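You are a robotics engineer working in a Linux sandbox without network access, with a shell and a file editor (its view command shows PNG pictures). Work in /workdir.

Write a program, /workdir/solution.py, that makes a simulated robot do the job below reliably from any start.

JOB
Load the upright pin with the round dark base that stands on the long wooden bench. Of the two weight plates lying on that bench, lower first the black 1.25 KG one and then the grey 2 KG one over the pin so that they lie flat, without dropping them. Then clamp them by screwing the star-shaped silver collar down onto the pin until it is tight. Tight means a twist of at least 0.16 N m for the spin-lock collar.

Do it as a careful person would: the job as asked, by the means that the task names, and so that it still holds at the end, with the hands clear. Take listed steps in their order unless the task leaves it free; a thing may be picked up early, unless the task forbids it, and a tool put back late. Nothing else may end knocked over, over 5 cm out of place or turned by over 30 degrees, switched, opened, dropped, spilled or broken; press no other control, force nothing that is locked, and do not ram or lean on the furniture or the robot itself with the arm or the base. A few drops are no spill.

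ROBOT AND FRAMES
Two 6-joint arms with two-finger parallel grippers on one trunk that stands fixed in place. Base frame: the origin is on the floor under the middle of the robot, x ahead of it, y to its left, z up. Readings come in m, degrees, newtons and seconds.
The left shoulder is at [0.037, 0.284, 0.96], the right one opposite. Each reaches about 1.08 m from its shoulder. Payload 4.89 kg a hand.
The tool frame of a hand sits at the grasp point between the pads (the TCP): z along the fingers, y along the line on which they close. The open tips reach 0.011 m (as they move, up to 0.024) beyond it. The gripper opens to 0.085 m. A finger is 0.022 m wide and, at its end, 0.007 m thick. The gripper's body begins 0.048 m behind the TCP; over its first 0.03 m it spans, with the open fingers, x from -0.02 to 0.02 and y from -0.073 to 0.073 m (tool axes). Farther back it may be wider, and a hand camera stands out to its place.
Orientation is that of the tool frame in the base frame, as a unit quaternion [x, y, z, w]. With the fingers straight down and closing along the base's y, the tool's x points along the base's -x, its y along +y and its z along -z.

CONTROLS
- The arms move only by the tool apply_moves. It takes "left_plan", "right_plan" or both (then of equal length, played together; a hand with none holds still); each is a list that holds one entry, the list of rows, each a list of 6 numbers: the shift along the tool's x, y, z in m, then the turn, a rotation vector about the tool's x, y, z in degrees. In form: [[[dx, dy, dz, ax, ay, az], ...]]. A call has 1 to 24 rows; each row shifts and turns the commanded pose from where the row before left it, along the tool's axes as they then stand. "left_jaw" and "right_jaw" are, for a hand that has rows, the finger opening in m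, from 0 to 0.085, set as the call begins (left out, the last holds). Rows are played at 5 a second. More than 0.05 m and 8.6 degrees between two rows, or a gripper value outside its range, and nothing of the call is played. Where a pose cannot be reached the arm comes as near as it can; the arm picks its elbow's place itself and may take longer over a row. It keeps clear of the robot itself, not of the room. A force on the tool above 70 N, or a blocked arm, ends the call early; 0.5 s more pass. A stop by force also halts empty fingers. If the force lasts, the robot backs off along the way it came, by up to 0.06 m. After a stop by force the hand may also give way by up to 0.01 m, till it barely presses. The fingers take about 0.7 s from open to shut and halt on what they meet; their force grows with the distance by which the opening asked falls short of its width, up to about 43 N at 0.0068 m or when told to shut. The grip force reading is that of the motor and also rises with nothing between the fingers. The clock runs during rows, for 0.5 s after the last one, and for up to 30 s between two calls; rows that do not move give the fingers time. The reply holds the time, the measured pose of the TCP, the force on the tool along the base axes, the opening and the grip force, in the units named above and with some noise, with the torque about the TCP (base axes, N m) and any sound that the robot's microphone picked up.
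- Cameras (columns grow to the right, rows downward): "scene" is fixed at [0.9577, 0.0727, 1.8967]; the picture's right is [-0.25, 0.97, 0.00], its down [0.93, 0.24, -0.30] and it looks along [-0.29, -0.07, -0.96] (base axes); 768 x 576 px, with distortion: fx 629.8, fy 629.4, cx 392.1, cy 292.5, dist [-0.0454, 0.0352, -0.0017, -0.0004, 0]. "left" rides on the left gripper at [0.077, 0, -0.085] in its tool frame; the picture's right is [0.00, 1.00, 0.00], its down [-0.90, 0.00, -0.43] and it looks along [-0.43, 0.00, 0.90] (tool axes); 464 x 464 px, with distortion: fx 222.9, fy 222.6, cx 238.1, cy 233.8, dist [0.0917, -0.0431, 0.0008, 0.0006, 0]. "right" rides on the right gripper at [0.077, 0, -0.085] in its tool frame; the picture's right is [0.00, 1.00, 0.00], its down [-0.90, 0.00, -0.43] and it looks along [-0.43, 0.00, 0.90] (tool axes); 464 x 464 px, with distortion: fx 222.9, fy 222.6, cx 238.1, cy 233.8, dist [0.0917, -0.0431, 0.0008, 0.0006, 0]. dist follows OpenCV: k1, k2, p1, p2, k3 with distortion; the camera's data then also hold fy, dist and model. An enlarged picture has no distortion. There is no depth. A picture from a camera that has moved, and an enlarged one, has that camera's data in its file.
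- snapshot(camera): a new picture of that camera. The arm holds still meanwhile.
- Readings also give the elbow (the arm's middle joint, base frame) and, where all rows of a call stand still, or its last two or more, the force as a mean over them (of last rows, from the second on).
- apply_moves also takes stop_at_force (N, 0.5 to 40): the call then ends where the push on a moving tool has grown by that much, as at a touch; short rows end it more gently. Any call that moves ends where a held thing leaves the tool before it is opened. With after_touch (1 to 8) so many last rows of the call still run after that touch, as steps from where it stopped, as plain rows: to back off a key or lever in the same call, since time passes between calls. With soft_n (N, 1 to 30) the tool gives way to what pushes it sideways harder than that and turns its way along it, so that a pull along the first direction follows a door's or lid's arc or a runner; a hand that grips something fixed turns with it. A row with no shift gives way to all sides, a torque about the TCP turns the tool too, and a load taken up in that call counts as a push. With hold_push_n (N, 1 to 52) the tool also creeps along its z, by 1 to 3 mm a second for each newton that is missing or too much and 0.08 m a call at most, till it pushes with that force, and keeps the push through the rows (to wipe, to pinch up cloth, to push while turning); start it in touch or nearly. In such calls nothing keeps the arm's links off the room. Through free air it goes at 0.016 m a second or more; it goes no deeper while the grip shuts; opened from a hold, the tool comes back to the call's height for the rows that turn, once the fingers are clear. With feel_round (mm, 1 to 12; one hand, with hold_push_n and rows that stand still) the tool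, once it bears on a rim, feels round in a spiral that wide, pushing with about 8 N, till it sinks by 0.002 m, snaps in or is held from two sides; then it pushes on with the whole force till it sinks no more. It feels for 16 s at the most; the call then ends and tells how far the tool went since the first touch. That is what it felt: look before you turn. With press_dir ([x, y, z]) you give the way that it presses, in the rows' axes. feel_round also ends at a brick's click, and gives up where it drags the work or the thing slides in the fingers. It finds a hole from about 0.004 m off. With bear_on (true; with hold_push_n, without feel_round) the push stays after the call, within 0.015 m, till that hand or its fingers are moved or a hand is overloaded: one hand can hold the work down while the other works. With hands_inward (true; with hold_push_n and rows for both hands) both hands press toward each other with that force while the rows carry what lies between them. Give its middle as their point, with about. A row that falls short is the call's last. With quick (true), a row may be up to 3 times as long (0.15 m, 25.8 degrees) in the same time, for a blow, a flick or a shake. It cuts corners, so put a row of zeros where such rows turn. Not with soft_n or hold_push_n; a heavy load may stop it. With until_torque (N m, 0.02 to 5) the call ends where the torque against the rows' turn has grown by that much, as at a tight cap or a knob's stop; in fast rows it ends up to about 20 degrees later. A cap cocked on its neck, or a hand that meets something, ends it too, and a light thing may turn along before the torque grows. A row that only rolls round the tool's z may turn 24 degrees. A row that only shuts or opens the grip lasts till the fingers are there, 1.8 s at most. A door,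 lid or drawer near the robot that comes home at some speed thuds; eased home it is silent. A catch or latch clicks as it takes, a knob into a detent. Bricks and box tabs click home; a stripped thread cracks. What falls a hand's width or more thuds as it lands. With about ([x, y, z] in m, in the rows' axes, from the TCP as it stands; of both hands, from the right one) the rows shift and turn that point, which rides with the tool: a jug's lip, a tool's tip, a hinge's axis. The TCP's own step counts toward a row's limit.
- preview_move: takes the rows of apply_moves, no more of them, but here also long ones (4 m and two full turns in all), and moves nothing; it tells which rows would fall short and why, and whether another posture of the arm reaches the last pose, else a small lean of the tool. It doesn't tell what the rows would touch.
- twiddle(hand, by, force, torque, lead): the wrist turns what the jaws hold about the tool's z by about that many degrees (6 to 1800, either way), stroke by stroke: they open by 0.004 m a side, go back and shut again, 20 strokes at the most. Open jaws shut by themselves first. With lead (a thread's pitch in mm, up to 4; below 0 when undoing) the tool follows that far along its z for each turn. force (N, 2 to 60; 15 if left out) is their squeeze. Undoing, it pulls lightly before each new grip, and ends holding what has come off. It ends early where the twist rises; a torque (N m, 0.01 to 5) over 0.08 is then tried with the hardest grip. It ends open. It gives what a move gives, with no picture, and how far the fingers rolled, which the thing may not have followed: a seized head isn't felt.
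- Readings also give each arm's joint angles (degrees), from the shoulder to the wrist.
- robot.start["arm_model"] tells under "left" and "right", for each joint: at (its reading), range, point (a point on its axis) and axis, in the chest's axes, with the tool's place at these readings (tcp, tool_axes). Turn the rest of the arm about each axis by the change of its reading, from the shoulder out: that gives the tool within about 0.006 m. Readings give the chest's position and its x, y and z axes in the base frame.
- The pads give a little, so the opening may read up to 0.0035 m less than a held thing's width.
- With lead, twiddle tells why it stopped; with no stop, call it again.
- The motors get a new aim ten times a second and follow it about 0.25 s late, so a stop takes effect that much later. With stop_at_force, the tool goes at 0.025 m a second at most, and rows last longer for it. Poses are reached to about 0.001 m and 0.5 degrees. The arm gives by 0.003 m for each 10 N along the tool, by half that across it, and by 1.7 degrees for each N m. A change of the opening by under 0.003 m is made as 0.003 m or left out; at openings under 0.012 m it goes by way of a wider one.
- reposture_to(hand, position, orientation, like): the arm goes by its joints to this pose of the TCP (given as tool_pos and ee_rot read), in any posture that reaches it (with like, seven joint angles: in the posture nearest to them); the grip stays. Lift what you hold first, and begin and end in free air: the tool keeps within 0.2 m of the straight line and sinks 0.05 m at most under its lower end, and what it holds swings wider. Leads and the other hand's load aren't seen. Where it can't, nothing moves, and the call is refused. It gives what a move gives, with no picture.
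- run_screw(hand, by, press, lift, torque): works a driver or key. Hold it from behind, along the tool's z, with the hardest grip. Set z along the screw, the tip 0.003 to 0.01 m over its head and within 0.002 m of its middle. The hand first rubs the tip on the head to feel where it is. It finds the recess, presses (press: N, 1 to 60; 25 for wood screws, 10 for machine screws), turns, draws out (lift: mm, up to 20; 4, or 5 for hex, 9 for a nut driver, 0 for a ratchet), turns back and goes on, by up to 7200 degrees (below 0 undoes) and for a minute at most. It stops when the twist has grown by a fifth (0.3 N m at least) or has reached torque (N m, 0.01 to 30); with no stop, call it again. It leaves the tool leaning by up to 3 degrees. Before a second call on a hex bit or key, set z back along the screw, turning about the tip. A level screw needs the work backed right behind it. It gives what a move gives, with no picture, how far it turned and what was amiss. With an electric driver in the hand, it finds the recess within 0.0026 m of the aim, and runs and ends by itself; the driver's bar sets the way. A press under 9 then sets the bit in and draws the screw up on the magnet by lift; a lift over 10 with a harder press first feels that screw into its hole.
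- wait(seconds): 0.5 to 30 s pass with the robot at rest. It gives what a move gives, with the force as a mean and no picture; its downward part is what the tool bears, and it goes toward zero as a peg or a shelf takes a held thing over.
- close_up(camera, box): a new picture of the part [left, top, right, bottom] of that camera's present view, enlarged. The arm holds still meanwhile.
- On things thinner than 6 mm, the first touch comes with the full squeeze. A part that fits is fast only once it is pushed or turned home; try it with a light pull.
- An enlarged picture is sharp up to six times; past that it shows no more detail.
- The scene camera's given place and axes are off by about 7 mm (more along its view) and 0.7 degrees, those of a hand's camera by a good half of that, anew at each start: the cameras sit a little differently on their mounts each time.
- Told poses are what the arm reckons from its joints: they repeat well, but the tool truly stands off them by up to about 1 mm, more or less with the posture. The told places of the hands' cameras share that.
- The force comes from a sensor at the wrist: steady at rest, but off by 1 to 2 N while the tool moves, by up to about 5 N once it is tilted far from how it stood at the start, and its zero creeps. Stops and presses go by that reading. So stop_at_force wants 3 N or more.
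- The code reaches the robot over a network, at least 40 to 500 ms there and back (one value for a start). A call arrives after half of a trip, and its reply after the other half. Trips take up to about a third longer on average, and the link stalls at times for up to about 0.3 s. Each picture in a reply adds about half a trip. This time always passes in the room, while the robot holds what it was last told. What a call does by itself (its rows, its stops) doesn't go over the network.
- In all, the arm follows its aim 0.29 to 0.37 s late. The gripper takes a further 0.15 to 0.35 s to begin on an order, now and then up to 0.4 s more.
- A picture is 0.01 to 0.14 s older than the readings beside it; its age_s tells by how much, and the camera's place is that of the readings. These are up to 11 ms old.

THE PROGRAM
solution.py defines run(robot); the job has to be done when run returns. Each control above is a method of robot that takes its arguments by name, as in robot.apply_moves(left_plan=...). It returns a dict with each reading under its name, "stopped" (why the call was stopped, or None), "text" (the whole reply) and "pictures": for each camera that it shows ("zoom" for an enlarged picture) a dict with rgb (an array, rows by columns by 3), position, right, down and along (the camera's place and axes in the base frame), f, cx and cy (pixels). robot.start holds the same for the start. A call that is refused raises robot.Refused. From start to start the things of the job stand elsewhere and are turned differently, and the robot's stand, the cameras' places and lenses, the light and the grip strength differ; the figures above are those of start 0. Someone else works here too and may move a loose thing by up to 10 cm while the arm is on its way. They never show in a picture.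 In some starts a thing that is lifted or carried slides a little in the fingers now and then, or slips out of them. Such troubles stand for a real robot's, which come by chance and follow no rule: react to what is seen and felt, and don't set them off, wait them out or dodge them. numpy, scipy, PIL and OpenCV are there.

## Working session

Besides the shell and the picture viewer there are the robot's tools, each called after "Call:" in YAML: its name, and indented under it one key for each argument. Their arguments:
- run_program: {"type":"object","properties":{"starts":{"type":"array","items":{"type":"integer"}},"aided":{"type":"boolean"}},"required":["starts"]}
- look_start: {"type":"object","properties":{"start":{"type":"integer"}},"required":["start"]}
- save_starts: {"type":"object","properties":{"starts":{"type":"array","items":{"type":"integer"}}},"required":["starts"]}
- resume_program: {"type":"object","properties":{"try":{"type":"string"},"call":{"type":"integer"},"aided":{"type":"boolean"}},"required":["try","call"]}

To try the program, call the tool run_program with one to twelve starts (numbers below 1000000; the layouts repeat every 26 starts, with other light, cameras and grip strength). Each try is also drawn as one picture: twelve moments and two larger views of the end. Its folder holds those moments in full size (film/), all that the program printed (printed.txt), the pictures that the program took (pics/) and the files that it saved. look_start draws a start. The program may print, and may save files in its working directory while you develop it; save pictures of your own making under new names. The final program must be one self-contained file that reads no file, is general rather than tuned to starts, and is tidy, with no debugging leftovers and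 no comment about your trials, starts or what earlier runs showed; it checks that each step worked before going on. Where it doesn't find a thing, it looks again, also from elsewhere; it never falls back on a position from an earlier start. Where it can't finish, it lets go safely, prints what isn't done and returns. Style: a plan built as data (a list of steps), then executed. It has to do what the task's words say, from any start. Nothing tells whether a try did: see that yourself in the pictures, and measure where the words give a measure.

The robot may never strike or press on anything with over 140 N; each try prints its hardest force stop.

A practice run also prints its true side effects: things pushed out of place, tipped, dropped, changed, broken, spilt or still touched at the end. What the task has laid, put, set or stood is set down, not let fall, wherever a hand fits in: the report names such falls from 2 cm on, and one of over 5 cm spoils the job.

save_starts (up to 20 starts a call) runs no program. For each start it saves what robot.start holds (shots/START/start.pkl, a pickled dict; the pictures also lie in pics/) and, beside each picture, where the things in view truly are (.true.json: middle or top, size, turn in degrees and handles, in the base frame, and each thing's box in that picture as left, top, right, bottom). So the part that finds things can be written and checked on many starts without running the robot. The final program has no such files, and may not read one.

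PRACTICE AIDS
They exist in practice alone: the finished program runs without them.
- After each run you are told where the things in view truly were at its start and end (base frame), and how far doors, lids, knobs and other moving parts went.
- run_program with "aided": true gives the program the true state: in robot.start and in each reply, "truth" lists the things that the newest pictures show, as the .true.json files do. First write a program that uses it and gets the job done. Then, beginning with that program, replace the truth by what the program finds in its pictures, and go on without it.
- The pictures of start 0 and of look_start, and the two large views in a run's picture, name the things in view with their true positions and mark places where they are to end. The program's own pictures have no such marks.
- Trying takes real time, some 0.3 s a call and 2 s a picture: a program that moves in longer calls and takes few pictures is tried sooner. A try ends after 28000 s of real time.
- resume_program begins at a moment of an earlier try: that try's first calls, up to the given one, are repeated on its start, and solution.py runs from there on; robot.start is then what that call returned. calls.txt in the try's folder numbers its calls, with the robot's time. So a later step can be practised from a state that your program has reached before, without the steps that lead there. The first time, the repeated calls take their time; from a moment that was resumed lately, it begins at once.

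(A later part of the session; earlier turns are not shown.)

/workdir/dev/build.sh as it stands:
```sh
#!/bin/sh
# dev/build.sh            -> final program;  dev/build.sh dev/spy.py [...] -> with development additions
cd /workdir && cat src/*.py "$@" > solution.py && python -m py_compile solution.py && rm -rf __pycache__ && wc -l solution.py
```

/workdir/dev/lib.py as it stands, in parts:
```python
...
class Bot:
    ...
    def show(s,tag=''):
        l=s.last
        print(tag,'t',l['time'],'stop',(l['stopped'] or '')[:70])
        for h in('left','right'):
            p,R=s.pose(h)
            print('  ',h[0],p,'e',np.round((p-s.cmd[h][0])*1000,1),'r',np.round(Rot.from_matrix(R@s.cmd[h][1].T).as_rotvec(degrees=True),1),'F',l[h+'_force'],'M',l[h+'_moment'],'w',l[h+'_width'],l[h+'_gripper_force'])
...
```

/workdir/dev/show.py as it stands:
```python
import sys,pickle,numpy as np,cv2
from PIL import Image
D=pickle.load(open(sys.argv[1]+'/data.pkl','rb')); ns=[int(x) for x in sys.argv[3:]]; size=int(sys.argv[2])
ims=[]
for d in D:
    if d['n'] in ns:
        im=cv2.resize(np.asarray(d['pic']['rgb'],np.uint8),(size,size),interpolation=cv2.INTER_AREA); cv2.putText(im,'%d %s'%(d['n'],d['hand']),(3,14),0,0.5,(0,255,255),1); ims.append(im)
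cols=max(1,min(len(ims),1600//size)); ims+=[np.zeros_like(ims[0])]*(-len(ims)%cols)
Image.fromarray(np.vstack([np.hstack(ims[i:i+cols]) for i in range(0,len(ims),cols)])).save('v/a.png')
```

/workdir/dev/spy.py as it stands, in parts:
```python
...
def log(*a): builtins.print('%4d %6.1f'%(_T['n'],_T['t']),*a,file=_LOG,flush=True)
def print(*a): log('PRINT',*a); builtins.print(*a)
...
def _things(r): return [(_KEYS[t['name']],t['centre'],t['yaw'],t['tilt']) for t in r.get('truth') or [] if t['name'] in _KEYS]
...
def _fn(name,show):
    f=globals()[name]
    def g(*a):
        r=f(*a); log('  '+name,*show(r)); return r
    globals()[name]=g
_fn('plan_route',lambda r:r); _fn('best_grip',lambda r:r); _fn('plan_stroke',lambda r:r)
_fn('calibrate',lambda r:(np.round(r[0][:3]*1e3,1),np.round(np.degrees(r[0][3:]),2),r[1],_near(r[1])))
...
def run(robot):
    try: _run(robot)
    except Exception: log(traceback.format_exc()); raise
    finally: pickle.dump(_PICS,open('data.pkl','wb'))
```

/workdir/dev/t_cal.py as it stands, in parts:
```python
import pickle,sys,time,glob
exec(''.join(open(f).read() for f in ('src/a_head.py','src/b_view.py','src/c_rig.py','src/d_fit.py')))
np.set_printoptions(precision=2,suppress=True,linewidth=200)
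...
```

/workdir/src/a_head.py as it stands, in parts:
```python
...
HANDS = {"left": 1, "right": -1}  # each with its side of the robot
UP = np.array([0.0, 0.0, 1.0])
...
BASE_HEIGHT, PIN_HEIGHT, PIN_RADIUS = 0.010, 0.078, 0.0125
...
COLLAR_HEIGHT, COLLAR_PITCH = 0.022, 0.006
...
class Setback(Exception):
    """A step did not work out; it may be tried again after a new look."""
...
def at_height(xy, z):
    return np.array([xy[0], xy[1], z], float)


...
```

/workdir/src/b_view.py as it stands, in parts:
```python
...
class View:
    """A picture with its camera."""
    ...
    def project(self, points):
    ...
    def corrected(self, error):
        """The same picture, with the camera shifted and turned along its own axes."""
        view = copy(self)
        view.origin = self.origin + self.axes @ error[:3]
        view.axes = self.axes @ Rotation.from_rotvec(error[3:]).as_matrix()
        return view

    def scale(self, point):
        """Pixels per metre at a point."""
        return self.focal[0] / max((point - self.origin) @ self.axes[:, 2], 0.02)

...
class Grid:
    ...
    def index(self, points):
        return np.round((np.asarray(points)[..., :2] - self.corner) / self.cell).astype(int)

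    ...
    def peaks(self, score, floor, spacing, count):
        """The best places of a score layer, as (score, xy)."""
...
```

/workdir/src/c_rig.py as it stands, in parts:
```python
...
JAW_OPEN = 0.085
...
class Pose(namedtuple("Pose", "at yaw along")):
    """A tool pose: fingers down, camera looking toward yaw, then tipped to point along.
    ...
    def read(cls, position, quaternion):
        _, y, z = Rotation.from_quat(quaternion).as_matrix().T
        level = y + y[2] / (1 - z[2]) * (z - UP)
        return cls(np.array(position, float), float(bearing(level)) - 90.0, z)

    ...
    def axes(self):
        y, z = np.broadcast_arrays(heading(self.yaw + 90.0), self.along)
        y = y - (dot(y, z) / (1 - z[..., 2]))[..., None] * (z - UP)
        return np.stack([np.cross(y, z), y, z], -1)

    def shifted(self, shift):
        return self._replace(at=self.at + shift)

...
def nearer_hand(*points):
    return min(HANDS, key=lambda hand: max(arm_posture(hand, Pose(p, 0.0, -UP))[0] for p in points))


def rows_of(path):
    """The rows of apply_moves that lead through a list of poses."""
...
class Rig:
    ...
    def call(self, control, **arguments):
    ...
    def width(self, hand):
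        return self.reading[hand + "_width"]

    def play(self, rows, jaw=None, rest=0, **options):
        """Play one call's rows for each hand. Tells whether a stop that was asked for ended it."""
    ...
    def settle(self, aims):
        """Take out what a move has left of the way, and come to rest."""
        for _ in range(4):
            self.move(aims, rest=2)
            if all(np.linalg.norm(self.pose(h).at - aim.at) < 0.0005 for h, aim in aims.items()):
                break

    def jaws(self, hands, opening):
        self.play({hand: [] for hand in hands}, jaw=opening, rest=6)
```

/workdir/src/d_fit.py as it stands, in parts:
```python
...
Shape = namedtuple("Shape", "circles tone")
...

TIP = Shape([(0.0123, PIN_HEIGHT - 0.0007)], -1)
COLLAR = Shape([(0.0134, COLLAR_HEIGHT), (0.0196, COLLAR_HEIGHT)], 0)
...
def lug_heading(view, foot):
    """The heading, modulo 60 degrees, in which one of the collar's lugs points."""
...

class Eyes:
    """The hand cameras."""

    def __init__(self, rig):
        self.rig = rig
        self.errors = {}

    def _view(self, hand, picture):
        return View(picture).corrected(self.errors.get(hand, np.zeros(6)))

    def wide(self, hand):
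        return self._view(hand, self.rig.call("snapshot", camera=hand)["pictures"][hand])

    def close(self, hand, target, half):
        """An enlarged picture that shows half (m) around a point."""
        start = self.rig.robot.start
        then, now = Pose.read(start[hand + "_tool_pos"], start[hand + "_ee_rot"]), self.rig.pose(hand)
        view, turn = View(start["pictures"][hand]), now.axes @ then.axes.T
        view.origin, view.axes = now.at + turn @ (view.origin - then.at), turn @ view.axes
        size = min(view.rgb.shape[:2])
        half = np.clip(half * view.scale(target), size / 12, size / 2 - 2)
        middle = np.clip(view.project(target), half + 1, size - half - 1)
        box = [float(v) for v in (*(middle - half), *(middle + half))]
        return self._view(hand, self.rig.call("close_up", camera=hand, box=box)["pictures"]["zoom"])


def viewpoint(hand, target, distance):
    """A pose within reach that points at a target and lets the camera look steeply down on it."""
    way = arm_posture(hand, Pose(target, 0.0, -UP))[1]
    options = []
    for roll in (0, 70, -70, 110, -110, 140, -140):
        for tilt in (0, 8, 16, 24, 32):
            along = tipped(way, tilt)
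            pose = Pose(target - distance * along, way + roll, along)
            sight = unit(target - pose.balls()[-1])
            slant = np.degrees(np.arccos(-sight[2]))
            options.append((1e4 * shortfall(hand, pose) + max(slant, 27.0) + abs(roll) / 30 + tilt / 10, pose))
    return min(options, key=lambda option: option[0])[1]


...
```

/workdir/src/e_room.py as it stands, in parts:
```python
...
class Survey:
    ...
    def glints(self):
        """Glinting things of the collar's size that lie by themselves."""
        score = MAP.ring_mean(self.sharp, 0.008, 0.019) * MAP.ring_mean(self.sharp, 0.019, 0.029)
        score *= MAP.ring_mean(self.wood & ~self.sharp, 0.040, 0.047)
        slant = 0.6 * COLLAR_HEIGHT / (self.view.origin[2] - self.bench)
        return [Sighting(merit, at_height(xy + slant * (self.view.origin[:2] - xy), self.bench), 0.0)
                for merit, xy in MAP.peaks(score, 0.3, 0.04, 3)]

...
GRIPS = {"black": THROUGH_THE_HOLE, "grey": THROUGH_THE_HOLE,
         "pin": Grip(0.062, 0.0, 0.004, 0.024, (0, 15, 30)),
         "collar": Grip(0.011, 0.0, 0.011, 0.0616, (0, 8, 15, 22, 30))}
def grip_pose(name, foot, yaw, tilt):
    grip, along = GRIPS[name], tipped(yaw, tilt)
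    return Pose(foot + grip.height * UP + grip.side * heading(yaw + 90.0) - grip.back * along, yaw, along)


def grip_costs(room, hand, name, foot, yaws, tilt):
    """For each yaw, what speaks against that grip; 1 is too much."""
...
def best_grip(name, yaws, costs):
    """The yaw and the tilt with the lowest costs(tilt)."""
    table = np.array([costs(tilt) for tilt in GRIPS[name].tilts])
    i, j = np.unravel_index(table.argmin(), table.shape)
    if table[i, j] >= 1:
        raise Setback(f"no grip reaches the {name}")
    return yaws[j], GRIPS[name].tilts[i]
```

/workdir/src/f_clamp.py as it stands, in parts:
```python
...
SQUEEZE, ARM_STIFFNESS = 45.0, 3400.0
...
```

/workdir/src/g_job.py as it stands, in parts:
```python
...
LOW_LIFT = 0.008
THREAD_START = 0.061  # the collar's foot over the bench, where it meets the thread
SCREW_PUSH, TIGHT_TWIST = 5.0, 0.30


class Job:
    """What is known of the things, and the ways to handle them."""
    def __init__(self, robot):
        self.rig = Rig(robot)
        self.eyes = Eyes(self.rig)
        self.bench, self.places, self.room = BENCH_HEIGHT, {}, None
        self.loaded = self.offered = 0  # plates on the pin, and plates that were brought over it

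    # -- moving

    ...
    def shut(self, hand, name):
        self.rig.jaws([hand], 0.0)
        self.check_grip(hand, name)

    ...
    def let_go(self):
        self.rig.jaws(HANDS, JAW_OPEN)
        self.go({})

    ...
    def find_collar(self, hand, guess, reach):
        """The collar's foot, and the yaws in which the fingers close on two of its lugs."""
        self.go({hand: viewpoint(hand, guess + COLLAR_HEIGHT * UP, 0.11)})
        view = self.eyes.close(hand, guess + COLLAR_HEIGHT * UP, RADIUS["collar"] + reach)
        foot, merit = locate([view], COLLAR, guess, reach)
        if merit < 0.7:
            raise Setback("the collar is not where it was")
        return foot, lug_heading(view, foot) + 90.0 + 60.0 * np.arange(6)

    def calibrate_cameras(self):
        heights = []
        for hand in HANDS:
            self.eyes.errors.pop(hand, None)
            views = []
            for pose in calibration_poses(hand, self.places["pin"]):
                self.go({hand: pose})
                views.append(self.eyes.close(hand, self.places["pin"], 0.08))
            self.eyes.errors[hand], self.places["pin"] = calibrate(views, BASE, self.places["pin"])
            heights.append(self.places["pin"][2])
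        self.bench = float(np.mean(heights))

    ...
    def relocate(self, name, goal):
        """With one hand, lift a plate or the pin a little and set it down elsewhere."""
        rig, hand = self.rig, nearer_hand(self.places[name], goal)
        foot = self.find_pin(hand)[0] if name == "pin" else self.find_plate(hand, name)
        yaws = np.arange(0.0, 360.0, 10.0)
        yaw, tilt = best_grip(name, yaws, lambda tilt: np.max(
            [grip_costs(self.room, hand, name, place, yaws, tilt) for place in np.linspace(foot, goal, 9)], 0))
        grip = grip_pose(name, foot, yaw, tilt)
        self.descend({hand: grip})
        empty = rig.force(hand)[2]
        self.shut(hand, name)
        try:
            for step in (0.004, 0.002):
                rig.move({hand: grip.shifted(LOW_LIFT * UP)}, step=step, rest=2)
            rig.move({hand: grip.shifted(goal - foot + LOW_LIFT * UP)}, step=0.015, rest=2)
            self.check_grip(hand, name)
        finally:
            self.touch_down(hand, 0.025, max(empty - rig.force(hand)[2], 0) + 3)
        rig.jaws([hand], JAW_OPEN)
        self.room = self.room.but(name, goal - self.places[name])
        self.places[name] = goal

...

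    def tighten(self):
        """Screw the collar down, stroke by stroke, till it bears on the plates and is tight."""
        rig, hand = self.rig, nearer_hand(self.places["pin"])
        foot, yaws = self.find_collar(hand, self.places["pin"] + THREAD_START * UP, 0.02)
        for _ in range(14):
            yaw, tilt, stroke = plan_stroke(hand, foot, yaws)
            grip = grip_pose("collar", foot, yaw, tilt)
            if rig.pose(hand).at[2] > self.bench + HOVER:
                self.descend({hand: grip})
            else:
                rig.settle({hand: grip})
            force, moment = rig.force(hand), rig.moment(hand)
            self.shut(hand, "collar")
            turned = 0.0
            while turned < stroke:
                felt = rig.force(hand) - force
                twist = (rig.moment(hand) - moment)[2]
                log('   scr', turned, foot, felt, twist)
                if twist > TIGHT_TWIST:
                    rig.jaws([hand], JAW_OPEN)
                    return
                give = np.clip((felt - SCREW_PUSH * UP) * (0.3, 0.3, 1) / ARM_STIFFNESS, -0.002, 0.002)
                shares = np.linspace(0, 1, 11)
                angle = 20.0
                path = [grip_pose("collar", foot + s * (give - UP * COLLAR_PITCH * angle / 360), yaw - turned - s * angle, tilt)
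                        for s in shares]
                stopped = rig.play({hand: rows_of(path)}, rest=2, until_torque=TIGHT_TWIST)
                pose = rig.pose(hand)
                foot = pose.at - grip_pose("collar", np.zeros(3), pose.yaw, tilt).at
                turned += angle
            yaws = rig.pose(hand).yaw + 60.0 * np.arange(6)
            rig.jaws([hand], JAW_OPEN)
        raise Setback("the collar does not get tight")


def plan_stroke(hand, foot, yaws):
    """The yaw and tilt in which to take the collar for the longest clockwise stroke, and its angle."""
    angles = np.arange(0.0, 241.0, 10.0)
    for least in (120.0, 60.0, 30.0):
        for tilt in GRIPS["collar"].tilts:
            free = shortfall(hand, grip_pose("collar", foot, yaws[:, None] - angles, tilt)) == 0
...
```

View /workdir/v/a.png

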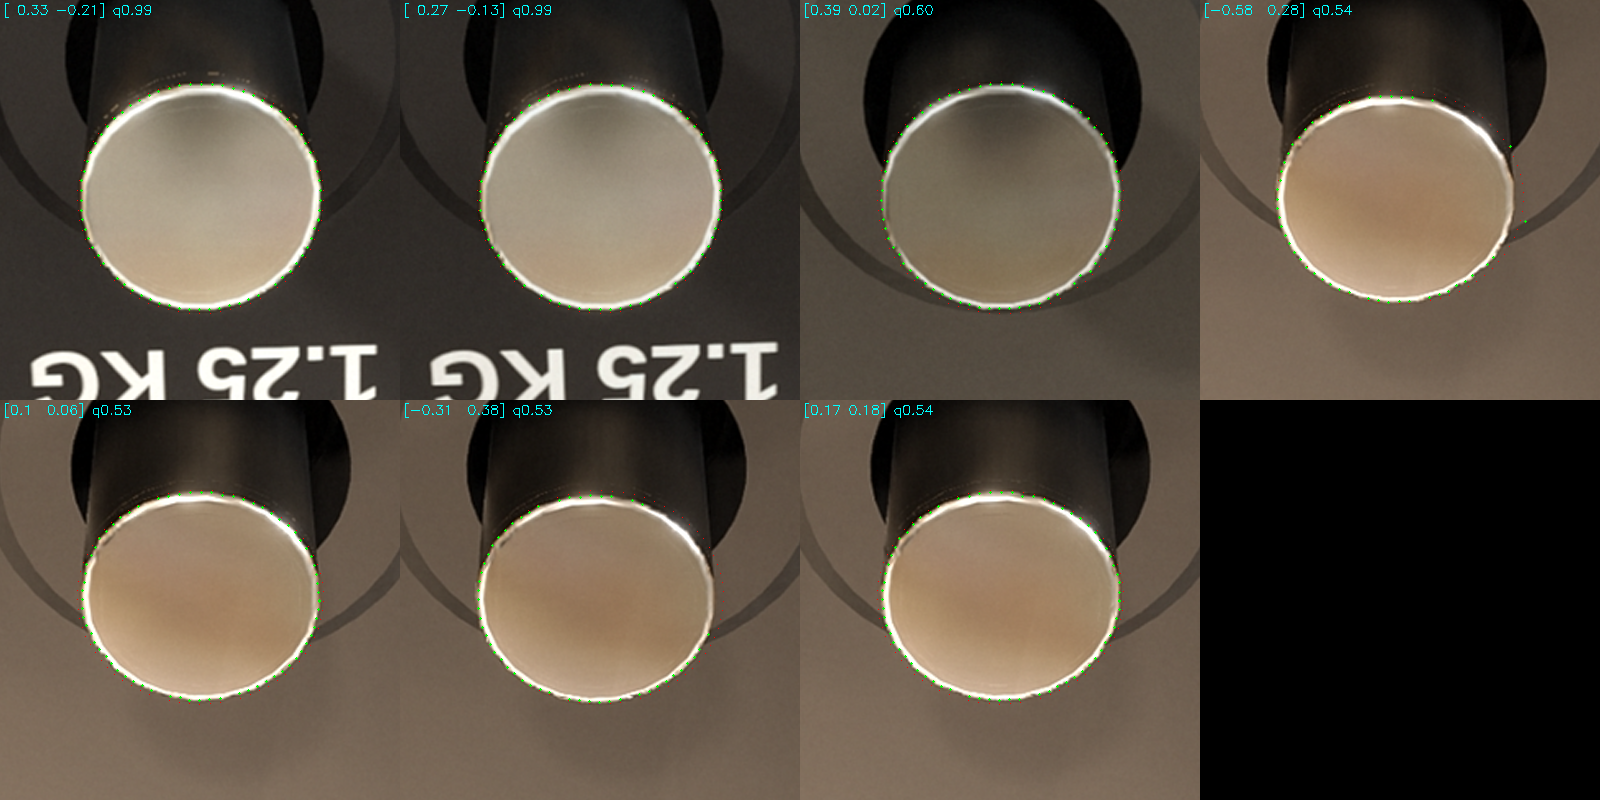

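```bash
cd /workdir && python - <<'EOF'
def sub(p,a,b):
    s=open(p).read(); assert s.count(a)==1,(p,a,s.count(a)); open(p,'w').write(s.replace(a,b))
sub('src/d_fit.py','TIP = Shape([(0.0123, PIN_HEIGHT - 0.0007)], -1)','TIP = Shape([(0.01185, PIN_HEIGHT - 0.0004)], -1)')
s=open('src/d_fit.py').read()
a=s.index('class Eyes:'); b=s.index('def viewpoint')
s=s[:a]+'''class Eyes:
    """The hand cameras."""

    def __init__(self, rig):
        self.rig = rig
        self.errors = {hand: np.zeros(6) for hand in HANDS}
        self.last_wide = {}

    def wide(self, hand):
        view = View(self.rig.call("snapshot", camera=hand)["pictures"][hand])
        self.last_wide[hand] = view, self.rig.pose(hand)
        return view.corrected(self.errors[hand])

    def close(self, hand, target, half):
        """An enlarged picture that shows half (m) around a point."""
        (view, then), now = self.last_wide[hand], self.rig.pose(hand)
        view, turn = copy(view), now.axes @ then.axes.T
        view.origin, view.axes = now.at + turn @ (view.origin - then.at), turn @ view.axes
        size = min(view.rgb.shape[:2])
        half = np.clip(half * view.scale(target), size / 12, size / 2 - 2)
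        middle = np.clip(view.project(target), half + 1, size - half - 1)
        box = [float(v) for v in (*(middle - half), *(middle + half))]
        return View(self.rig.call("close_up", camera=hand, box=box)["pictures"]["zoom"]).corrected(self.errors[hand])


'''+s[b:]
open('src/d_fit.py','w').write(s)
sub('src/g_job.py','self.eyes.errors.pop(hand, None)','self.eyes.errors[hand] = np.zeros(6)')
EOF
grep calibrate runs/014_start0/log.txt; sed -n 228,232p runs/014_start0/calls.txt
cat > dev/r1.py <<'EOF'
def run(robot):
    job=Job(robot); _T['job']=job; rig=job.rig; hand='left'
    def tr():
        r=robot.snapshot(camera='scene'); return [t for t in _things(r) if t[0]!='P']
    force,moment=rig.force(hand),rig.moment(hand); yaw0=rig.pose(hand).yaw
    tilt=0
    for stroke in range(4):
        force,moment=rig.force(hand),rig.moment(hand)
        job.shut(hand,'collar'); turned=0; k=0
        while turned<240:
            pose=rig.pose(hand); foot=pose.at-grip_pose('collar',np.zeros(3),pose.yaw,tilt).at
            felt=rig.force(hand)-force; m=rig.moment(hand)-moment; twist=m[2]
            log('scr',turned,round(pose.yaw,1),foot,felt,m.round(2),rig.width(hand),tr() if k%2==0 or twist>0.1 else ''); k+=1
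            if twist>0.1: _T['hi']=_T.get('hi',0)+1
            if _T.get('hi',0)>14: break
            angle=20.0 if twist<0.1 and stroke<2 else 4.0
            give=np.clip((felt-SCREW_PUSH*UP)*(0.3,0.3,1)/ARM_STIFFNESS,-0.002,0.002)
            path=[grip_pose('collar',foot+s*(give-UP*COLLAR_PITCH*angle/360),pose.yaw-s*angle,tilt) for s in np.linspace(0,1,5)]
            rig.play({hand:rows_of(path)},rest=3); turned+=angle
        rig.jaws([hand],JAW_OPEN); log('open',tr())
        if _T.get('hi',0)>14: break
        rig.settle({hand:grip_pose('collar',foot,rig.pose(hand).yaw+240,tilt)})
    job.let_go(); log(tr())
EOF
dev/build.sh dev/spy.py dev/r1.py
```

```text
   0    0.0 STEP calibrate the hand cameras
  13   23.0   calibrate [-2.3  0.8 -2.3] [ 0.28 -0.69 -0.06] [0.8033 0.0819 0.7799] pin[ 0.3 -0.1]
  24   44.7   calibrate [ 0.9 -4.   0.1] [-0.07 -0.01  0.05] [0.8028 0.0817 0.7803] pin[-0.2 -0.3]
228 423.4 s apply_moves
229 424.7 s apply_moves
230 426.1 s apply_moves
231 428.4 s apply_moves
232 431.6 s apply_moves
1214 solution.py
```

Call:
resume_program:
  try: "014_start0"
  call: 230
  aided: true

```text
start 0: the program ran to its end; ended at 617 s after 121 calls; force stops 0; side effects: none; picture: runs/015_start0/film.png
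truly, at the start (base frame, m): weight plate middle [0.796, 0.407, 0.79], turned -103.0 degrees; loading pin middle [0.803, 0.082, 0.819], turned -83.0 degrees; weight plate middle [0.735, -0.397, 0.79], turned 164.0 degrees
truly, at the end (base frame, m): weight plate middle [0.805, 0.076, 0.8], turned 160.0 degrees; loading pin middle [0.804, 0.079, 0.819], turned 180.0 degrees; weight plate middle [0.805, 0.076, 0.82], turned 67.0 degrees
truly, parts that move: cream keyboard second alt key slides from 0 (shut) to 4 (open) mm: -0 at the start, -0 to -0 on the way, -0 at the end; cream keyboard space key slides from 0 (shut) to 4 (open) mm: -0 at the start, -0 to -0 on the way, -0 at the end; cream keyboard fn key slides from 0 (shut) to 4 (open) mm: -0 at the start, -0 to -0 on the way, -0 at the end; cream keyboard second control key slides from 0 (shut) to 4 (open) mm: -0 at the start, -0 to -0 on the way, -0 at the end; cream keyboard menu key slides from 0 (shut) to 4 (open) mm: -0 at the start, -0 to -0 on the way, -0 at the end; cream keyboard second shift key slides from 0 (shut) to 4 (open) mm: -0 at the start, -0 to -0 on the way, -0 at the end; cream keyboard query key slides from 0 (shut) to 4 (open) mm: -0 at the start, -0 to -0 on the way, -0 at the end; cream keyboard dot key slides from 0 (shut) to 4 (open) mm: -0 at the start, -0 to -0 on the way, -0 at the end
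```

```bash
cd /workdir && cut -c1-230 runs/015_start0/log.txt
```

```text
   1  428.4   shut left collar 0.0616 [0.803  0.0816 0.8639] [-3.2 -0.4  0.5]
   1  428.4 scr 0 -240.5 [0.803  0.0816 0.8419] [-2.7 -0.6  0.5] [-0.06  0.24  0.01] 0.0616 [('pin', [0.803, 0.082, 0.819], -83.0, 0), ('col', [0.803, 0.082, 0.852], -90.0, 0)]
   2  430.8 scr 20.0 -260.8 [0.8029 0.0815 0.8416] [ 1.  -1.1  3. ] [0.01 0.29 0.04] 0.0616 
   3  432.9 scr 40.0 79.5 [0.8027 0.0818 0.8411] [-0.9 -0.8  3.2] [0.26 0.1  0.04] 0.0616 [('pin', [0.803, 0.082, 0.819], -83.0, 0), ('col', [0.803, 0.082, 0.852], -130.0, 0)]
   4  435.3 scr 60.0 59.5 [0.8026 0.0818 0.8407] [-2.  -0.7  6. ] [0.29 0.1  0.03] 0.0616 
   5  437.4 scr 80.0 39.3 [0.8024 0.0817 0.8406] [-0.6 -0.8  3.2] [0.3  0.16 0.05] 0.0616 [('pin', [0.803, 0.082, 0.819], -83.0, 0), ('col', [0.803, 0.082, 0.851], -171.0, 0)]
   6  439.8 scr 100.0 19.1 [0.8024 0.0818 0.8402] [-4.3 -3.7  5.2] [0.02 0.04 0.  ] 0.0616 
   7  441.9 scr 120.0 -0.8 [0.8026 0.082  0.8393] [-1.1  4.3  5.8] [-0.82  0.09  0.06] 0.0616 [('pin', [0.803, 0.082, 0.819], -83.0, 0), ('col', [0.803, 0.082, 0.85], 149.0, 0)]
   8  444.3 scr 140.0 -20.5 [0.8025 0.0819 0.8377] [2.8 6.5 1.3] [-0.65  0.34  0.05] 0.0616 
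   9  446.4 scr 160.0 -40.7 [0.8029 0.0822 0.8359] [-2.1 -0.7  1. ] [-0.75  0.63  0.07] 0.0616 [('pin', [0.803, 0.082, 0.819], -83.0, 0), ('col', [0.803, 0.082, 0.85], 109.0, 0)]
  10  448.8 scr 180.0 -60.7 [0.803  0.0823 0.8346] [6.8 2.2 0.1] [-0.46  0.52  0.04] 0.0616 
  11  450.9 scr 200.0 -80.7 [0.803  0.0824 0.8338] [ 2.  -3.7  1.2] [-0.22  1.06  0.04] 0.0616 [('pin', [0.803, 0.082, 0.819], -83.0, 0), ('col', [0.803, 0.082, 0.849], 69.0, 0)]
  12  453.3 scr 220.0 -100.6 [0.8032 0.0824 0.8334] [-4.9 -0.7  6.6] [0.03 0.05 0.04] 0.0616 
  14  458.2 open [('pin', [0.803, 0.082, 0.819], -83.0, 0), ('col', [0.803, 0.082, 0.848], 29.0, 0)]
  17  470.3   shut left collar 0.0616 [0.8029 0.0824 0.8555] [-4.7 -0.2  0. ]
  17  470.3 scr 0 -240.5 [0.8029 0.0824 0.8335] [-4.  -0.3  0.2] [ 0.02 -0.1   0.01] 0.0616 [('pin', [0.803, 0.082, 0.819], -83.0, 0), ('col', [0.803, 0.082, 0.848], 30.0, 0)]
  18  472.6 scr 20.0 -260.3 [0.803  0.0824 0.8332] [-1.1 -0.2  3.9] [0.08 0.03 0.02] 0.0616 
  19  474.8 scr 40.0 79.7 [0.8032 0.0824 0.8328] [-0.5 -0.3  4.1] [0.21 0.07 0.03] 0.0616 [('pin', [0.803, 0.082, 0.819], -83.0, 0), ('col', [0.803, 0.082, 0.848], -10.0, 0)]
  20  477.1 scr 60.0 59.3 [0.8033 0.0825 0.8325] [-0.5 -0.8  4.8] [0.34 0.15 0.03] 0.0616 
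  21  479.3 scr 80.0 39.4 [0.8035 0.0824 0.8321] [-0.9  0.8  4.8] [0.38 0.21 0.  ] 0.0616 [('pin', [0.803, 0.082, 0.819], -83.0, 0), ('col', [0.803, 0.082, 0.847], -51.0, 0)]
  22  481.6 scr 100.0 19.6 [0.8035 0.082  0.8313] [-3.9  6.7  8. ] [-0.64 -0.01  0.02] 0.0616 
  23  483.8 scr 120.0 -0.2 [0.8033 0.0829 0.8302] [-0.1  5.7  1.8] [-1.09  0.03  0.03] 0.0616 [('pin', [0.802, 0.083, 0.819], -83.0, 0), ('col', [0.802, 0.083, 0.847], -90.0, 0)]
  24  486.1 scr 140.0 -20.5 [0.8031 0.0837 0.8286] [1.9 3.3 0.7] [-1.11  0.38  0.04] 0.0616 
  25  488.2 scr 160.0 -40.3 [0.803  0.0833 0.8271] [-0.9 -0.2  0.3] [-0.72  0.41  0.03] 0.0616 [('pin', [0.802, 0.084, 0.819], -84.0, 0), ('col', [0.802, 0.084, 0.846], -130.0, 0)]
  26  490.6 scr 180.0 -60.3 [0.8023 0.084  0.8267] [5.2 2.7 0.1] [-0.64  0.6   0.03] 0.0616 
  27  492.7 scr 200.0 -80.3 [0.8027 0.0848 0.8268] [-9.7  1.8 13.9] [ 0.33  1.03 -0.09] 0.0616 [('pin', [0.803, 0.085, 0.819], -88.0, 0), ('col', [0.803, 0.085, 0.845], -170.0, 0)]
  28  495.1 scr 220.0 -100.3 [0.8023 0.0847 0.8269] [-5.4  0.5  3.7] [-0.3  -1.04  0.02] 0.0616 
  30  500.6 open [('pin', [0.802, 0.086, 0.819], -95.0, 0), ('col', [0.802, 0.086, 0.845], 150.0, 0)]
  34  514.0   shut left collar 0.0616 [0.8025 0.0851 0.8496] [-1.1  0.3 -0.1]
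  34  514.0 scr 0 -240.3 [0.8025 0.0851 0.8276] [ 0.2  0.6 -0.4] [-0.09  0.    0.  ] 0.0616 [('pin', [0.802, 0.086, 0.819], -95.0, 0), ('col', [0.802, 0.086, 0.845], 150.0, 0)]
  35  516.4 scr 4.0 -244.1 [0.8025 0.0851 0.8276] [-0.6  0.6  3.7] [-0.02  0.04  0.04] 0.0616 
  36  518.5 scr 8.0 -248.2 [0.8025 0.0851 0.8275] [-2.   0.8  4.2] [ 0.06 -0.25  0.04] 0.0616 [('pin', [0.802, 0.086, 0.819], -95.0, 0), ('col', [0.802, 0.086, 0.845], 142.0, 0)]
  37  520.9 scr 12.0 -252.1 [0.8024 0.0851 0.8274] [-1.5  1.5  5.5] [-0.04 -0.1   0.03] 0.0616 
  38  523.0 scr 16.0 -256.1 [0.8024 0.0851 0.8274] [-1.   1.1  3.6] [-0.02 -0.15  0.04] 0.0616 [('pin', [0.802, 0.086, 0.819], -95.0, 0), ('col', [0.802, 0.086, 0.844], 134.0, 0)]
  39  525.4 scr 20.0 -260.3 [0.8023 0.0851 0.8273] [-0.6  1.4  5.4] [-0.08  0.13  0.04] 0.0616 
  40  527.5 scr 24.0 -264.1 [0.8023 0.0851 0.8272] [-1.7  1.3  5.3] [ 0.02 -0.12  0.04] 0.0616 [('pin', [0.802, 0.086, 0.819], -95.0, 0), ('col', [0.802, 0.086, 0.844], 126.0, 0)]
  41  529.8 scr 28.0 -268.1 [0.8023 0.0851 0.8271] [-0.8  0.9  5.8] [-0.03  0.11  0.02] 0.0616 
  42  532.0 scr 32.0 87.9 [0.8022 0.0851 0.8271] [-0.4  0.8  5.6] [0.01 0.17 0.04] 0.0616 [('pin', [0.802, 0.086, 0.819], -95.0, 0), ('col', [0.802, 0.086, 0.844], 118.0, 0)]
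  43  534.3 scr 36.0 84.2 [0.8022 0.0851 0.827 ] [-1.   1.1  5.5] [-0.06  0.08  0.04] 0.0616 
  44  536.5 scr 40.0 80.0 [0.8021 0.0851 0.8269] [0.1 0.9 3.9] [-0.07  0.14  0.04] 0.0616 [('pin', [0.802, 0.086, 0.819], -95.0, 0), ('col', [0.802, 0.086, 0.844], 110.0, 0)]
  45  538.8 scr 44.0 76.1 [0.8021 0.0851 0.8269] [-0.6  1.2  5.7] [-0.07  0.14  0.06] 0.0616 
  46  541.0 scr 48.0 72.2 [0.8021 0.0851 0.8268] [-1.3  1.9  6. ] [-0.29  0.08  0.1 ] 0.0616 [('pin', [0.802, 0.086, 0.819], -95.0, 0), ('col', [0.802, 0.086, 0.844], 102.0, 0)]
  47  543.3 scr 52.0 68.2 [0.802  0.0851 0.8268] [0.2 2.4 4.8] [0.12 0.   0.26] 0.0616 [('pin', [0.802, 0.086, 0.819], -95.0, 0), ('col', [0.802, 0.086, 0.844], 98.0, 0)]
  48  545.7 scr 56.0 64.3 [0.802  0.0851 0.8267] [-0.7 -2.   3.7] [-0.13 -0.05  0.26] 0.0616 [('pin', [0.802, 0.086, 0.819], -95.0, 0), ('col', [0.802, 0.086, 0.844], 94.0, 0)]
  49  548.0 scr 60.0 60.3 [0.802  0.085  0.8267] [-0.6 -1.3  6.5] [0.53 0.22 0.31] 0.0616 [('pin', [0.802, 0.086, 0.819], -95.0, 0), ('col', [0.802, 0.086, 0.844], 90.0, 0)]
  50  550.4 scr 64.0 56.2 [0.8021 0.085  0.8266] [-9.1 -1.5 18. ] [1.01 1.23 0.51] 0.0616 [('pin', [0.802, 0.086, 0.819], -95.0, 0), ('col', [0.802, 0.086, 0.844], 86.0, 0)]
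  51  552.7 scr 68.0 52.0 [0.8017 0.085  0.8267] [-0.2  0.1 -0.1] [-0.04  0.11  0.07] 0.0616 
  52  554.9 scr 72.0 47.9 [0.8016 0.085  0.8267] [-7.7  3.9  8.6] [-0.11  0.23  0.13] 0.0616 [('pin', [0.802, 0.086, 0.819], -97.0, 0), ('col', [0.802, 0.086, 0.844], 78.0, 0)]
  53  557.2 scr 76.0 44.3 [0.801  0.0851 0.8267] [ 3.9 -1.3 -0.6] [0.09 0.28 0.23] 0.0616 [('pin', [0.801, 0.086, 0.819], -99.0, 0), ('col', [0.801, 0.086, 0.843], 74.0, 0)]
  54  559.6 scr 80.0 41.3 [0.8011 0.0851 0.8266] [-2.5 -0.6  5.2] [-0.03  0.01  0.75] 0.0616 [('pin', [0.801, 0.086, 0.819], -101.0, 0), ('col', [0.801, 0.086, 0.843], 72.0, 0)]
  55  562.0 scr 84.0 36.4 [0.8013 0.085  0.8266] [ 3.2 -0.8  3.4] [0.22 0.6  0.4 ] 0.0616 [('pin', [0.802, 0.085, 0.819], -106.0, 0), ('col', [0.802, 0.085, 0.843], 67.0, 0)]
  56  564.4 scr 88.0 33.1 [0.8015 0.085  0.8266] [-2.5  1.1  8.4] [-0.38 -0.02  0.82] 0.0616 [('pin', [0.802, 0.085, 0.819], -109.0, 0), ('col', [0.802, 0.085, 0.843], 64.0, 0)]
  57  566.7 scr 92.0 28.4 [0.8014 0.0849 0.8266] [-0.3  2.7  5.7] [-0.17  0.21  0.58] 0.0616 [('pin', [0.802, 0.085, 0.819], -114.0, 0), ('col', [0.802, 0.085, 0.843], 59.0, 0)]
  58  569.0 scr 96.0 25.1 [0.8015 0.0849 0.8266] [ 1.4 -1.3  3.5] [0.54 0.26 0.57] 0.062 [('pin', [0.802, 0.085, 0.819], -117.0, 0), ('col', [0.802, 0.085, 0.843], 56.0, 0)]
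  59  571.4 scr 100.0 20.5 [0.8015 0.0849 0.8266] [ 6.2 -5.1  0.6] [ 0.28 -0.22  0.1 ] 0.062 
  60  573.5 scr 104.0 16.0 [0.8016 0.0848 0.8266] [-5.1  9.2 14.4] [-1.51 -0.08  0.27] 0.062 [('pin', [0.802, 0.085, 0.819], -126.0, 0), ('col', [0.802, 0.085, 0.844], 47.0, 0)]
  61  576.1 scr 108.0 11.7 [0.8016 0.0851 0.8267] [ 4.9 -3.4  1.8] [ 1.5   0.28 -0.21] 0.062 
  62  578.2 scr 112.0 7.6 [0.8021 0.0851 0.8266] [ 3.2 -0.3  5.5] [ 1.35  0.12 -0.13] 0.062 [('pin', [0.803, 0.085, 0.819], -134.0, 0), ('col', [0.803, 0.085, 0.844], 39.0, 0)]
  63  580.6 scr 116.0 3.8 [0.8027 0.0846 0.8269] [ 1.9 -9.4  2.7] [ 0.79 -0.01 -0.15] 0.062 
  64  582.8 scr 120.0 -0.3 [0.8026 0.0841 0.8269] [-0.5 -3.9  9.6] [-1.03  0.2   0.02] 0.062 [('pin', [0.804, 0.084, 0.819], -142.0, 0), ('col', [0.804, 0.084, 0.843], 31.0, 0)]
  65  585.1 scr 124.0 -4.2 [0.8024 0.0835 0.8269] [ 0.5 -7.3  3.3] [-0.13  0.14 -0.01] 0.062 
  66  587.2 scr 128.0 -8.1 [0.8023 0.0823 0.8268] [4.1 7.3 6.8] [-1.17  0.51  0.21] 0.062 [('pin', [0.803, 0.082, 0.819], -149.0, 0), ('col', [0.803, 0.082, 0.844], 24.0, 0)]
  67  589.6 scr 132.0 -12.2 [0.8026 0.0828 0.8267] [-2.6 -6.8 19.6] [ 2.33 -0.06 -0.14] 0.062 
  68  591.8 scr 136.0 -16.4 [0.8028 0.0822 0.8267] [-0.9 -9.4  3.5] [ 0.19  0.15 -0.01] 0.062 [('pin', [0.804, 0.082, 0.819], -158.0, 0), ('col', [0.804, 0.082, 0.844], 15.0, 0)]
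  69  594.1 scr 140.0 -20.3 [0.8025 0.0819 0.8268] [ 8.4  5.3 -0.8] [-0.19  0.28  0.05] 0.062 
  70  596.2 scr 144.0 -24.0 [0.8026 0.0817 0.8267] [-3.9 -9.8  8.2] [ 1.2  -0.26 -0.11] 0.062 [('pin', [0.804, 0.081, 0.819], -166.0, 0), ('col', [0.804, 0.081, 0.844], 8.0, 0)]
  71  598.6 scr 148.0 -28.1 [0.8025 0.0814 0.8268] [ -2.9 -10.1   2.4] [ 0.85 -0.18 -0.05] 0.062 
  72  600.7 scr 152.0 -32.0 [0.8024 0.08   0.8267] [ 1.4 -2.7  6.4] [ 0.66 -0.21 -0.08] 0.062 [('pin', [0.804, 0.079, 0.819], -173.0, 0), ('col', [0.804, 0.079, 0.843], 0.0, 0)]
  73  603.1 scr 156.0 -36.3 [0.8022 0.0791 0.8265] [7.3 3.1 1.9] [-0.71  0.53  0.37] 0.062 [('pin', [0.803, 0.078, 0.819], -177.0, 0), ('col', [0.803, 0.078, 0.843], -4.0, 0)]
  74  605.4 scr 160.0 -38.8 [0.8027 0.0802 0.8267] [-2.1 -2.6  7.4] [0.04 0.11 0.8 ] 0.062 [('pin', [0.804, 0.079, 0.819], 180.0, 0), ('col', [0.804, 0.079, 0.843], -7.0, 0)]
  75  608.8 open [('pin', [0.804, 0.079, 0.819], 180.0, 0), ('col', [0.804, 0.079, 0.843], -7.0, 0)]
  75  608.8 let_go
  78  616.7 [('pin', [0.804, 0.079, 0.819], 180.0, 0)]
```

```bash
cd /workdir && python - <<'EOF'
def sub(p,a,b):
    s=open(p).read(); assert s.count(a)==1,(p,a,s.count(a)); open(p,'w').write(s.replace(a,b))
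s=open('src/g_job.py').read()
a=s.index('    def tighten(self):')
s=s[:a]+'''    def tighten(self):
        """Screw the collar down, stroke by stroke, till a fresh grip finds it tight at once."""
        rig, hand = self.rig, nearer_hand(self.places["pin"])
        foot, yaws = self.find_collar(hand, self.places["pin"] + self.collar_height * UP, 0.02)
        for count in range(20):
            yaw, tilt = best_grip("collar", yaws, lambda tilt: np.max(
                [grip_costs(self.room, hand, "collar", foot, yaws - angle, tilt) for angle in (0, STROKE / 2, STROKE)], 0))
            grip = grip_pose("collar", at_height(foot, self.bench + self.collar_height), yaw, tilt)
            (rig.settle if count else self.descend)({hand: grip})
            angle, twist = self.stroke(hand, grip)
            pose = rig.pose(hand)
            foot, yaws = at_height(pose.at + GRIPS["collar"].back * pose.along, foot[2]), pose.yaw + LUGS
            rig.jaws([hand], JAW_OPEN)
            if twist > TIGHT_TWIST and angle < 8:
                if self.collar_height > THREAD_END + 0.003:
                    raise Setback("the collar has jammed above the plates")
                print(f"The collar is tight, at {twist:.2f} N m.")
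                return
        raise Setback("the collar does not get tight")

    def stroke(self, hand, grip):
        """Take the collar and turn it clockwise, more finely near its seat. Tells how far, and the twist."""
        rig, lever = self.rig, -GRIPS["collar"].back * grip.along
        force, moment = rig.force(hand), rig.moment(hand)
        self.shut(hand, "collar")
        angle = twist = 0.0
        while angle < STROKE and twist <= TIGHT_TWIST:
            step = 2.0 if twist > TIGHT_TWIST / 3 else 5.0 if self.collar_height < THREAD_END + 0.0015 else 20.0
            sink = min(COLLAR_PITCH * step / 360, self.collar_height - THREAD_END)
            path = [screwed(grip, grip.at - lever, angle + s * step).shifted(-s * (sink + SCREW_PRESS * (angle == 0)) * UP)
                    for s in np.linspace(0, 1, 5)]
            rig.play({hand: rows_of(path)}, rest=3)
            angle, self.collar_height = angle + step, self.collar_height - sink
            arm = path[-1].along * -GRIPS["collar"].back
            twist = (rig.moment(hand) - moment + np.cross(arm, rig.force(hand) - force))[2]
            log('   scr', angle, round(self.collar_height, 4), rig.pose(hand).at, rig.force(hand) - force, (rig.moment(hand) - moment).round(2), round(twist, 2))
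        return angle, twist


def screwed(pose, centre, angle):
    turn = Rotation.from_rotvec(-angle * UP, degrees=True)
    return Pose(centre + turn.apply(pose.at - centre), pose.yaw - angle, turn.apply(pose.along))
'''
s=s.replace('''THREAD_START = 0.061  # the collar's foot over the bench, where it meets the thread
SCREW_PUSH, TIGHT_TWIST = 5.0, 0.30
''','''THREAD_START, THREAD_END = 0.061, 0.052  # the collar's foot over the bench
STROKE, SCREW_PRESS, TIGHT_TWIST = 60.0, 0.001, 0.28
LUGS = 60.0 * np.arange(6)
''')
s=s.replace("lug_heading(view, foot) + 90.0 + 60.0 * np.arange(6)","lug_heading(view, foot) + 90.0 + LUGS")
s=s.replace('''        self.loaded = self.offered = 0  # plates on the pin, and plates that were brought over it
''','''        self.loaded = self.offered = 0  # plates on the pin, and plates that were brought over it
        self.collar_height = THREAD_START
''')
open('src/g_job.py','w').write(s)
sub('src/e_room.py','MAP.peaks(score, 0.3, 0.04, 3)','MAP.peaks(score, 0.5, 0.04, 3)')
sub('dev/spy.py',"; _fn('plan_stroke',lambda r:r)","")
sub('dev/spy.py',"    finally: pickle.dump(_PICS,open('data.pkl','wb'))","""    finally:
        pickle.dump(_PICS,open('data.pkl','wb'))
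        log('END',_things(robot.snapshot(camera='scene')))""")
EOF
dev/build.sh dev/spy.py
```

```text
1192 solution.py
```

Call:
run_program:
  starts: [0,4,21,23]
  aided: true

```text
start 0: the program ran to its end; ended at 557 s after 285 calls; force stops 0; side effects: none; picture: runs/016_start0/film.png
truly, at the start (base frame, m): weight plate middle [0.796, 0.407, 0.79], turned -103.0 degrees; loading pin middle [0.803, 0.082, 0.819], turned -83.0 degrees; weight plate middle [0.735, -0.397, 0.79], turned 164.0 degrees
truly, at the end (base frame, m): weight plate middle [0.803, 0.081, 0.8], turned -110.0 degrees; loading pin middle [0.803, 0.081, 0.819], turned -90.0 degrees; weight plate middle [0.802, 0.081, 0.82], turned 157.0 degrees
truly, parts that move: cream keyboard second alt key slides from 0 (shut) to 4 (open) mm: -0 at the start, -0 to -0 on the way, -0 at the end; cream keyboard space key slides from 0 (shut) to 4 (open) mm: -0 at the start, -0 to -0 on the way, -0 at the end; cream keyboard fn key slides from 0 (shut) to 4 (open) mm: -0 at the start, -0 to -0 on the way, -0 at the end; cream keyboard second control key slides from 0 (shut) to 4 (open) mm: -0 at the start, -0 to -0 on the way, -0 at the end; cream keyboard menu key slides from 0 (shut) to 4 (open) mm: -0 at the start, -0 to -0 on the way, -0 at the end; cream keyboard second shift key slides from 0 (shut) to 4 (open) mm: -0 at the start, -0 to -0 on the way, -0 at the end; cream keyboard query key slides from 0 (shut) to 4 (open) mm: -0 at the start, -0 to -0 on the way, -0 at the end; cream keyboard dot key slides from 0 (shut) to 4 (open) mm: -0 at the start, -0 to -0 on the way, -0 at the end
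The collar is tight, at 0.29 N m.
Done.

start 4: the program ran to its end; ended at 525 s after 225 calls; force stops 0; side effects: none; picture: runs/016_start4/film.png
truly, at the start (base frame, m): weight plate middle [0.764, 0.219, 0.79], turned 19.0 degrees; loading pin middle [0.912, 0.038, 0.819], turned 18.0 degrees; weight plate middle [0.804, -0.334, 0.79], turned 157.0 degrees; cream keyboard second alt key middle [0.976, 0.27, 0.806], slid to -0.0 (shut 0.0, open 0.004); cream keyboard fn key middle [0.976, 0.247, 0.806], slid to -0.0 (shut 0.0, open 0.004); cream keyboard menu key middle [0.976, 0.223, 0.806], slid to -0.0 (shut 0.0, open 0.004); cream keyboard second control key middle [0.976, 0.199, 0.806], slid to -0.0 (shut 0.0, open 0.004); cream keyboard space key middle [0.976, 0.342, 0.806], slid to -0.0 (shut 0.0, open 0.004); cream keyboard dot key middle [0.995, 0.268, 0.806], slid to -0.0 (shut 0.0, open 0.004); cream keyboard comma key middle [0.995, 0.287, 0.806], slid to -0.0 (shut 0.0, open 0.004); cream keyboard query key middle [0.995, 0.249, 0.806], slid to -0.0 (shut 0.0, open 0.004); cream keyboard m key middle [0.995, 0.306, 0.806], slid to -0.0 (shut 0.0, open 0.004); cream keyboard second shift key middle [0.995, 0.213, 0.806], slid to -0.0 (shut 0.0, open 0.004); cream keyboard n key middle [0.995, 0.325, 0.806], slid to -0.0 (shut 0.0, open 0.004); cream keyboard b key middle [0.995, 0.344, 0.806], slid to -0.0 (shut 0.0, open 0.004); cream keyboard alt key middle [0.976, 0.413, 0.806], slid to -0.0 (shut 0.0, open 0.004)
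truly, at the end (base frame, m): weight plate middle [0.895, 0.057, 0.8], turned 19.0 degrees; loading pin middle [0.896, 0.057, 0.819], turned 17.0 degrees; weight plate middle [0.895, 0.057, 0.82], turned 158.0 degrees
truly, parts that move: cream keyboard second alt key slides from 0 (shut) to 4 (open) mm: -0 at the start, -0 to -0 on the way, -0 at the end; cream keyboard fn key slides from 0 (shut) to 4 (open) mm: -0 at the start, -0 to -0 on the way, -0 at the end; cream keyboard menu key slides from 0 (shut) to 4 (open) mm: -0 at the start, -0 to -0 on the way, -0 at the end; cream keyboard second control key slides from 0 (shut) to 4 (open) mm: -0 at the start, -0 to -0 on the way, -0 at the end; cream keyboard space key slides from 0 (shut) to 4 (open) mm: -0 at the start, -0 to -0 on the way, -0 at the end; cream keyboard dot key slides from 0 (shut) to 4 (open) mm: -0 at the start, -0 to -0 on the way, -0 at the end; cream keyboard comma key slides from 0 (shut) to 4 (open) mm: -0 at the start, -0 to -0 on the way, -0 at the end; cream keyboard query key slides from 0 (shut) to 4 (open) mm: -0 at the start, -0 to -0 on the way, -0 at the end
put the collar on the pin: no grip reaches the collar
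put the collar on the pin: no grip reaches the collar
put the collar on the pin: no grip reaches the collar
put the collar on the pin: no grip reaches the collar
put the collar on the pin: no grip reaches the collar
put the collar on the pin: no grip reaches the collar
Not done: put the collar on the pin; screw the collar tight

start 21: the program ran to its end; ended at 625 s after 304 calls; force stops 0; side effects: none; picture: runs/016_start21/film.png
truly, at the start (base frame, m): weight plate middle [0.865, 0.419, 0.79], turned 165.0 degrees; loading pin middle [0.952, 0.037, 0.819], turned 167.0 degrees; weight plate middle [0.832, -0.353, 0.79], turned 119.0 degrees; spin-lock collar middle [0.92, -0.07, 0.791], turned -90.0 degrees
truly, at the end (base frame, m): weight plate middle [0.895, 0.087, 0.8], turned 161.0 degrees; loading pin middle [0.896, 0.087, 0.819], turned 164.0 degrees; weight plate middle [0.895, 0.087, 0.82], turned 116.0 degrees
truly, parts that move: cream keyboard second control key slides from 0 (shut) to 4 (open) mm: -0 at the start, -0 to -0 on the way, -0 at the end; cream keyboard menu key slides from 0 (shut) to 4 (open) mm: -0 at the start, -0 to -0 on the way, -0 at the end; cream keyboard second shift key slides from 0 (shut) to 4 (open) mm: -0 at the start, -0 to -0 on the way, -0 at the end; cream keyboard fn key slides from 0 (shut) to 4 (open) mm: -0 at the start, -0 to -0 on the way, -0 at the end; cream keyboard slash key slides from 0 (shut) to 4 (open) mm: -0 at the start, -0 to -0 on the way, -0 at the end; cream keyboard query key slides from 0 (shut) to 4 (open) mm: -0 at the start, -0 to -0 on the way, -0 at the end; cream keyboard second alt key slides from 0 (shut) to 4 (open) mm: -0 at the start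, -0 to -0 on the way, -0 at the end; battery tester test button slides from 0 (shut) to 2 (open) mm: -0 at the start, -0 to -0 on the way, -0 at the end
The collar is tight, at 0.71 N m.
Done.

start 23: the program ran to its end; ended at 661 s after 296 calls; force stops 0; side effects: none; picture: runs/016_start23/film.png
truly, at the start (base frame, m): weight plate middle [0.713, 0.353, 0.79], turned -76.0 degrees; loading pin middle [0.879, 0.086, 0.819], turned -13.0 degrees; weight plate middle [0.797, -0.269, 0.79], turned 94.0 degrees; cream keyboard second control key middle [0.926, 0.249, 0.806], slid to -0.0 (shut 0.0, open 0.004); cream keyboard menu key middle [0.926, 0.273, 0.806], slid to -0.0 (shut 0.0, open 0.004); cream keyboard fn key middle [0.926, 0.297, 0.806], slid to -0.0 (shut 0.0, open 0.004); cream keyboard second alt key middle [0.926, 0.32, 0.806], slid to -0.0 (shut 0.0, open 0.004); spin-lock collar middle [0.82, -0.02, 0.791], turned -90.0 degrees; thumb screw middle [0.92, 0.2, 0.786], turned 30.0 degrees; cream keyboard second shift key middle [0.945, 0.263, 0.806], slid to -0.0 (shut 0.0, open 0.004); cream keyboard query key middle [0.945, 0.299, 0.806], slid to -0.0 (shut 0.0, open 0.004); cream keyboard dot key middle [0.945, 0.318, 0.806], slid to -0.0 (shut 0.0, open 0.004); cream keyboard comma key middle [0.945, 0.337, 0.806], slid to -0.0 (shut 0.0, open 0.004); orange keycap middle [0.964, 0.259, 0.806], turned -90.0 degrees; cream keyboard space key middle [0.926, 0.392, 0.806], slid to -0.0 (shut 0.0, open 0.004); cream keyboard m key middle [0.945, 0.356, 0.806], slid to -0.0 (shut 0.0, open 0.004)
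truly, at the end (base frame, m): weight plate middle [0.826, 0.146, 0.8], turned -77.0 degrees; loading pin middle [0.826, 0.145, 0.819], turned -14.0 degrees; weight plate middle [0.826, 0.145, 0.82], turned 95.0 degrees
truly, parts that move: cream keyboard second control key slides from 0 (shut) to 4 (open) mm: -0 at the start, -0 to -0 on the way, -0 at the end; cream keyboard menu key slides from 0 (shut) to 4 (open) mm: -0 at the start, -0 to -0 on the way, -0 at the end; cream keyboard fn key slides from 0 (shut) to 4 (open) mm: -0 at the start, -0 to -0 on the way, -0 at the end; cream keyboard second alt key slides from 0 (shut) to 4 (open) mm: -0 at the start, -0 to -0 on the way, -0 at the end; cream keyboard second shift key slides from 0 (shut) to 4 (open) mm: -0 at the start, -0 to -0 on the way, -0 at the end; cream keyboard query key slides from 0 (shut) to 4 (open) mm: -0 at the start, -0 to -0 on the way, -0 at the end; cream keyboard dot key slides from 0 (shut) to 4 (open) mm: -0 at the start, -0 to -0 on the way, -0 at the end; cream keyboard comma key slides from 0 (shut) to 4 (open) mm: -0 at the start, -0 to -0 on the way, -0 at the end
calibrate the hand cameras: the views of the pin's base do not agree
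The collar is tight, at 0.29 N m.
Done.
```

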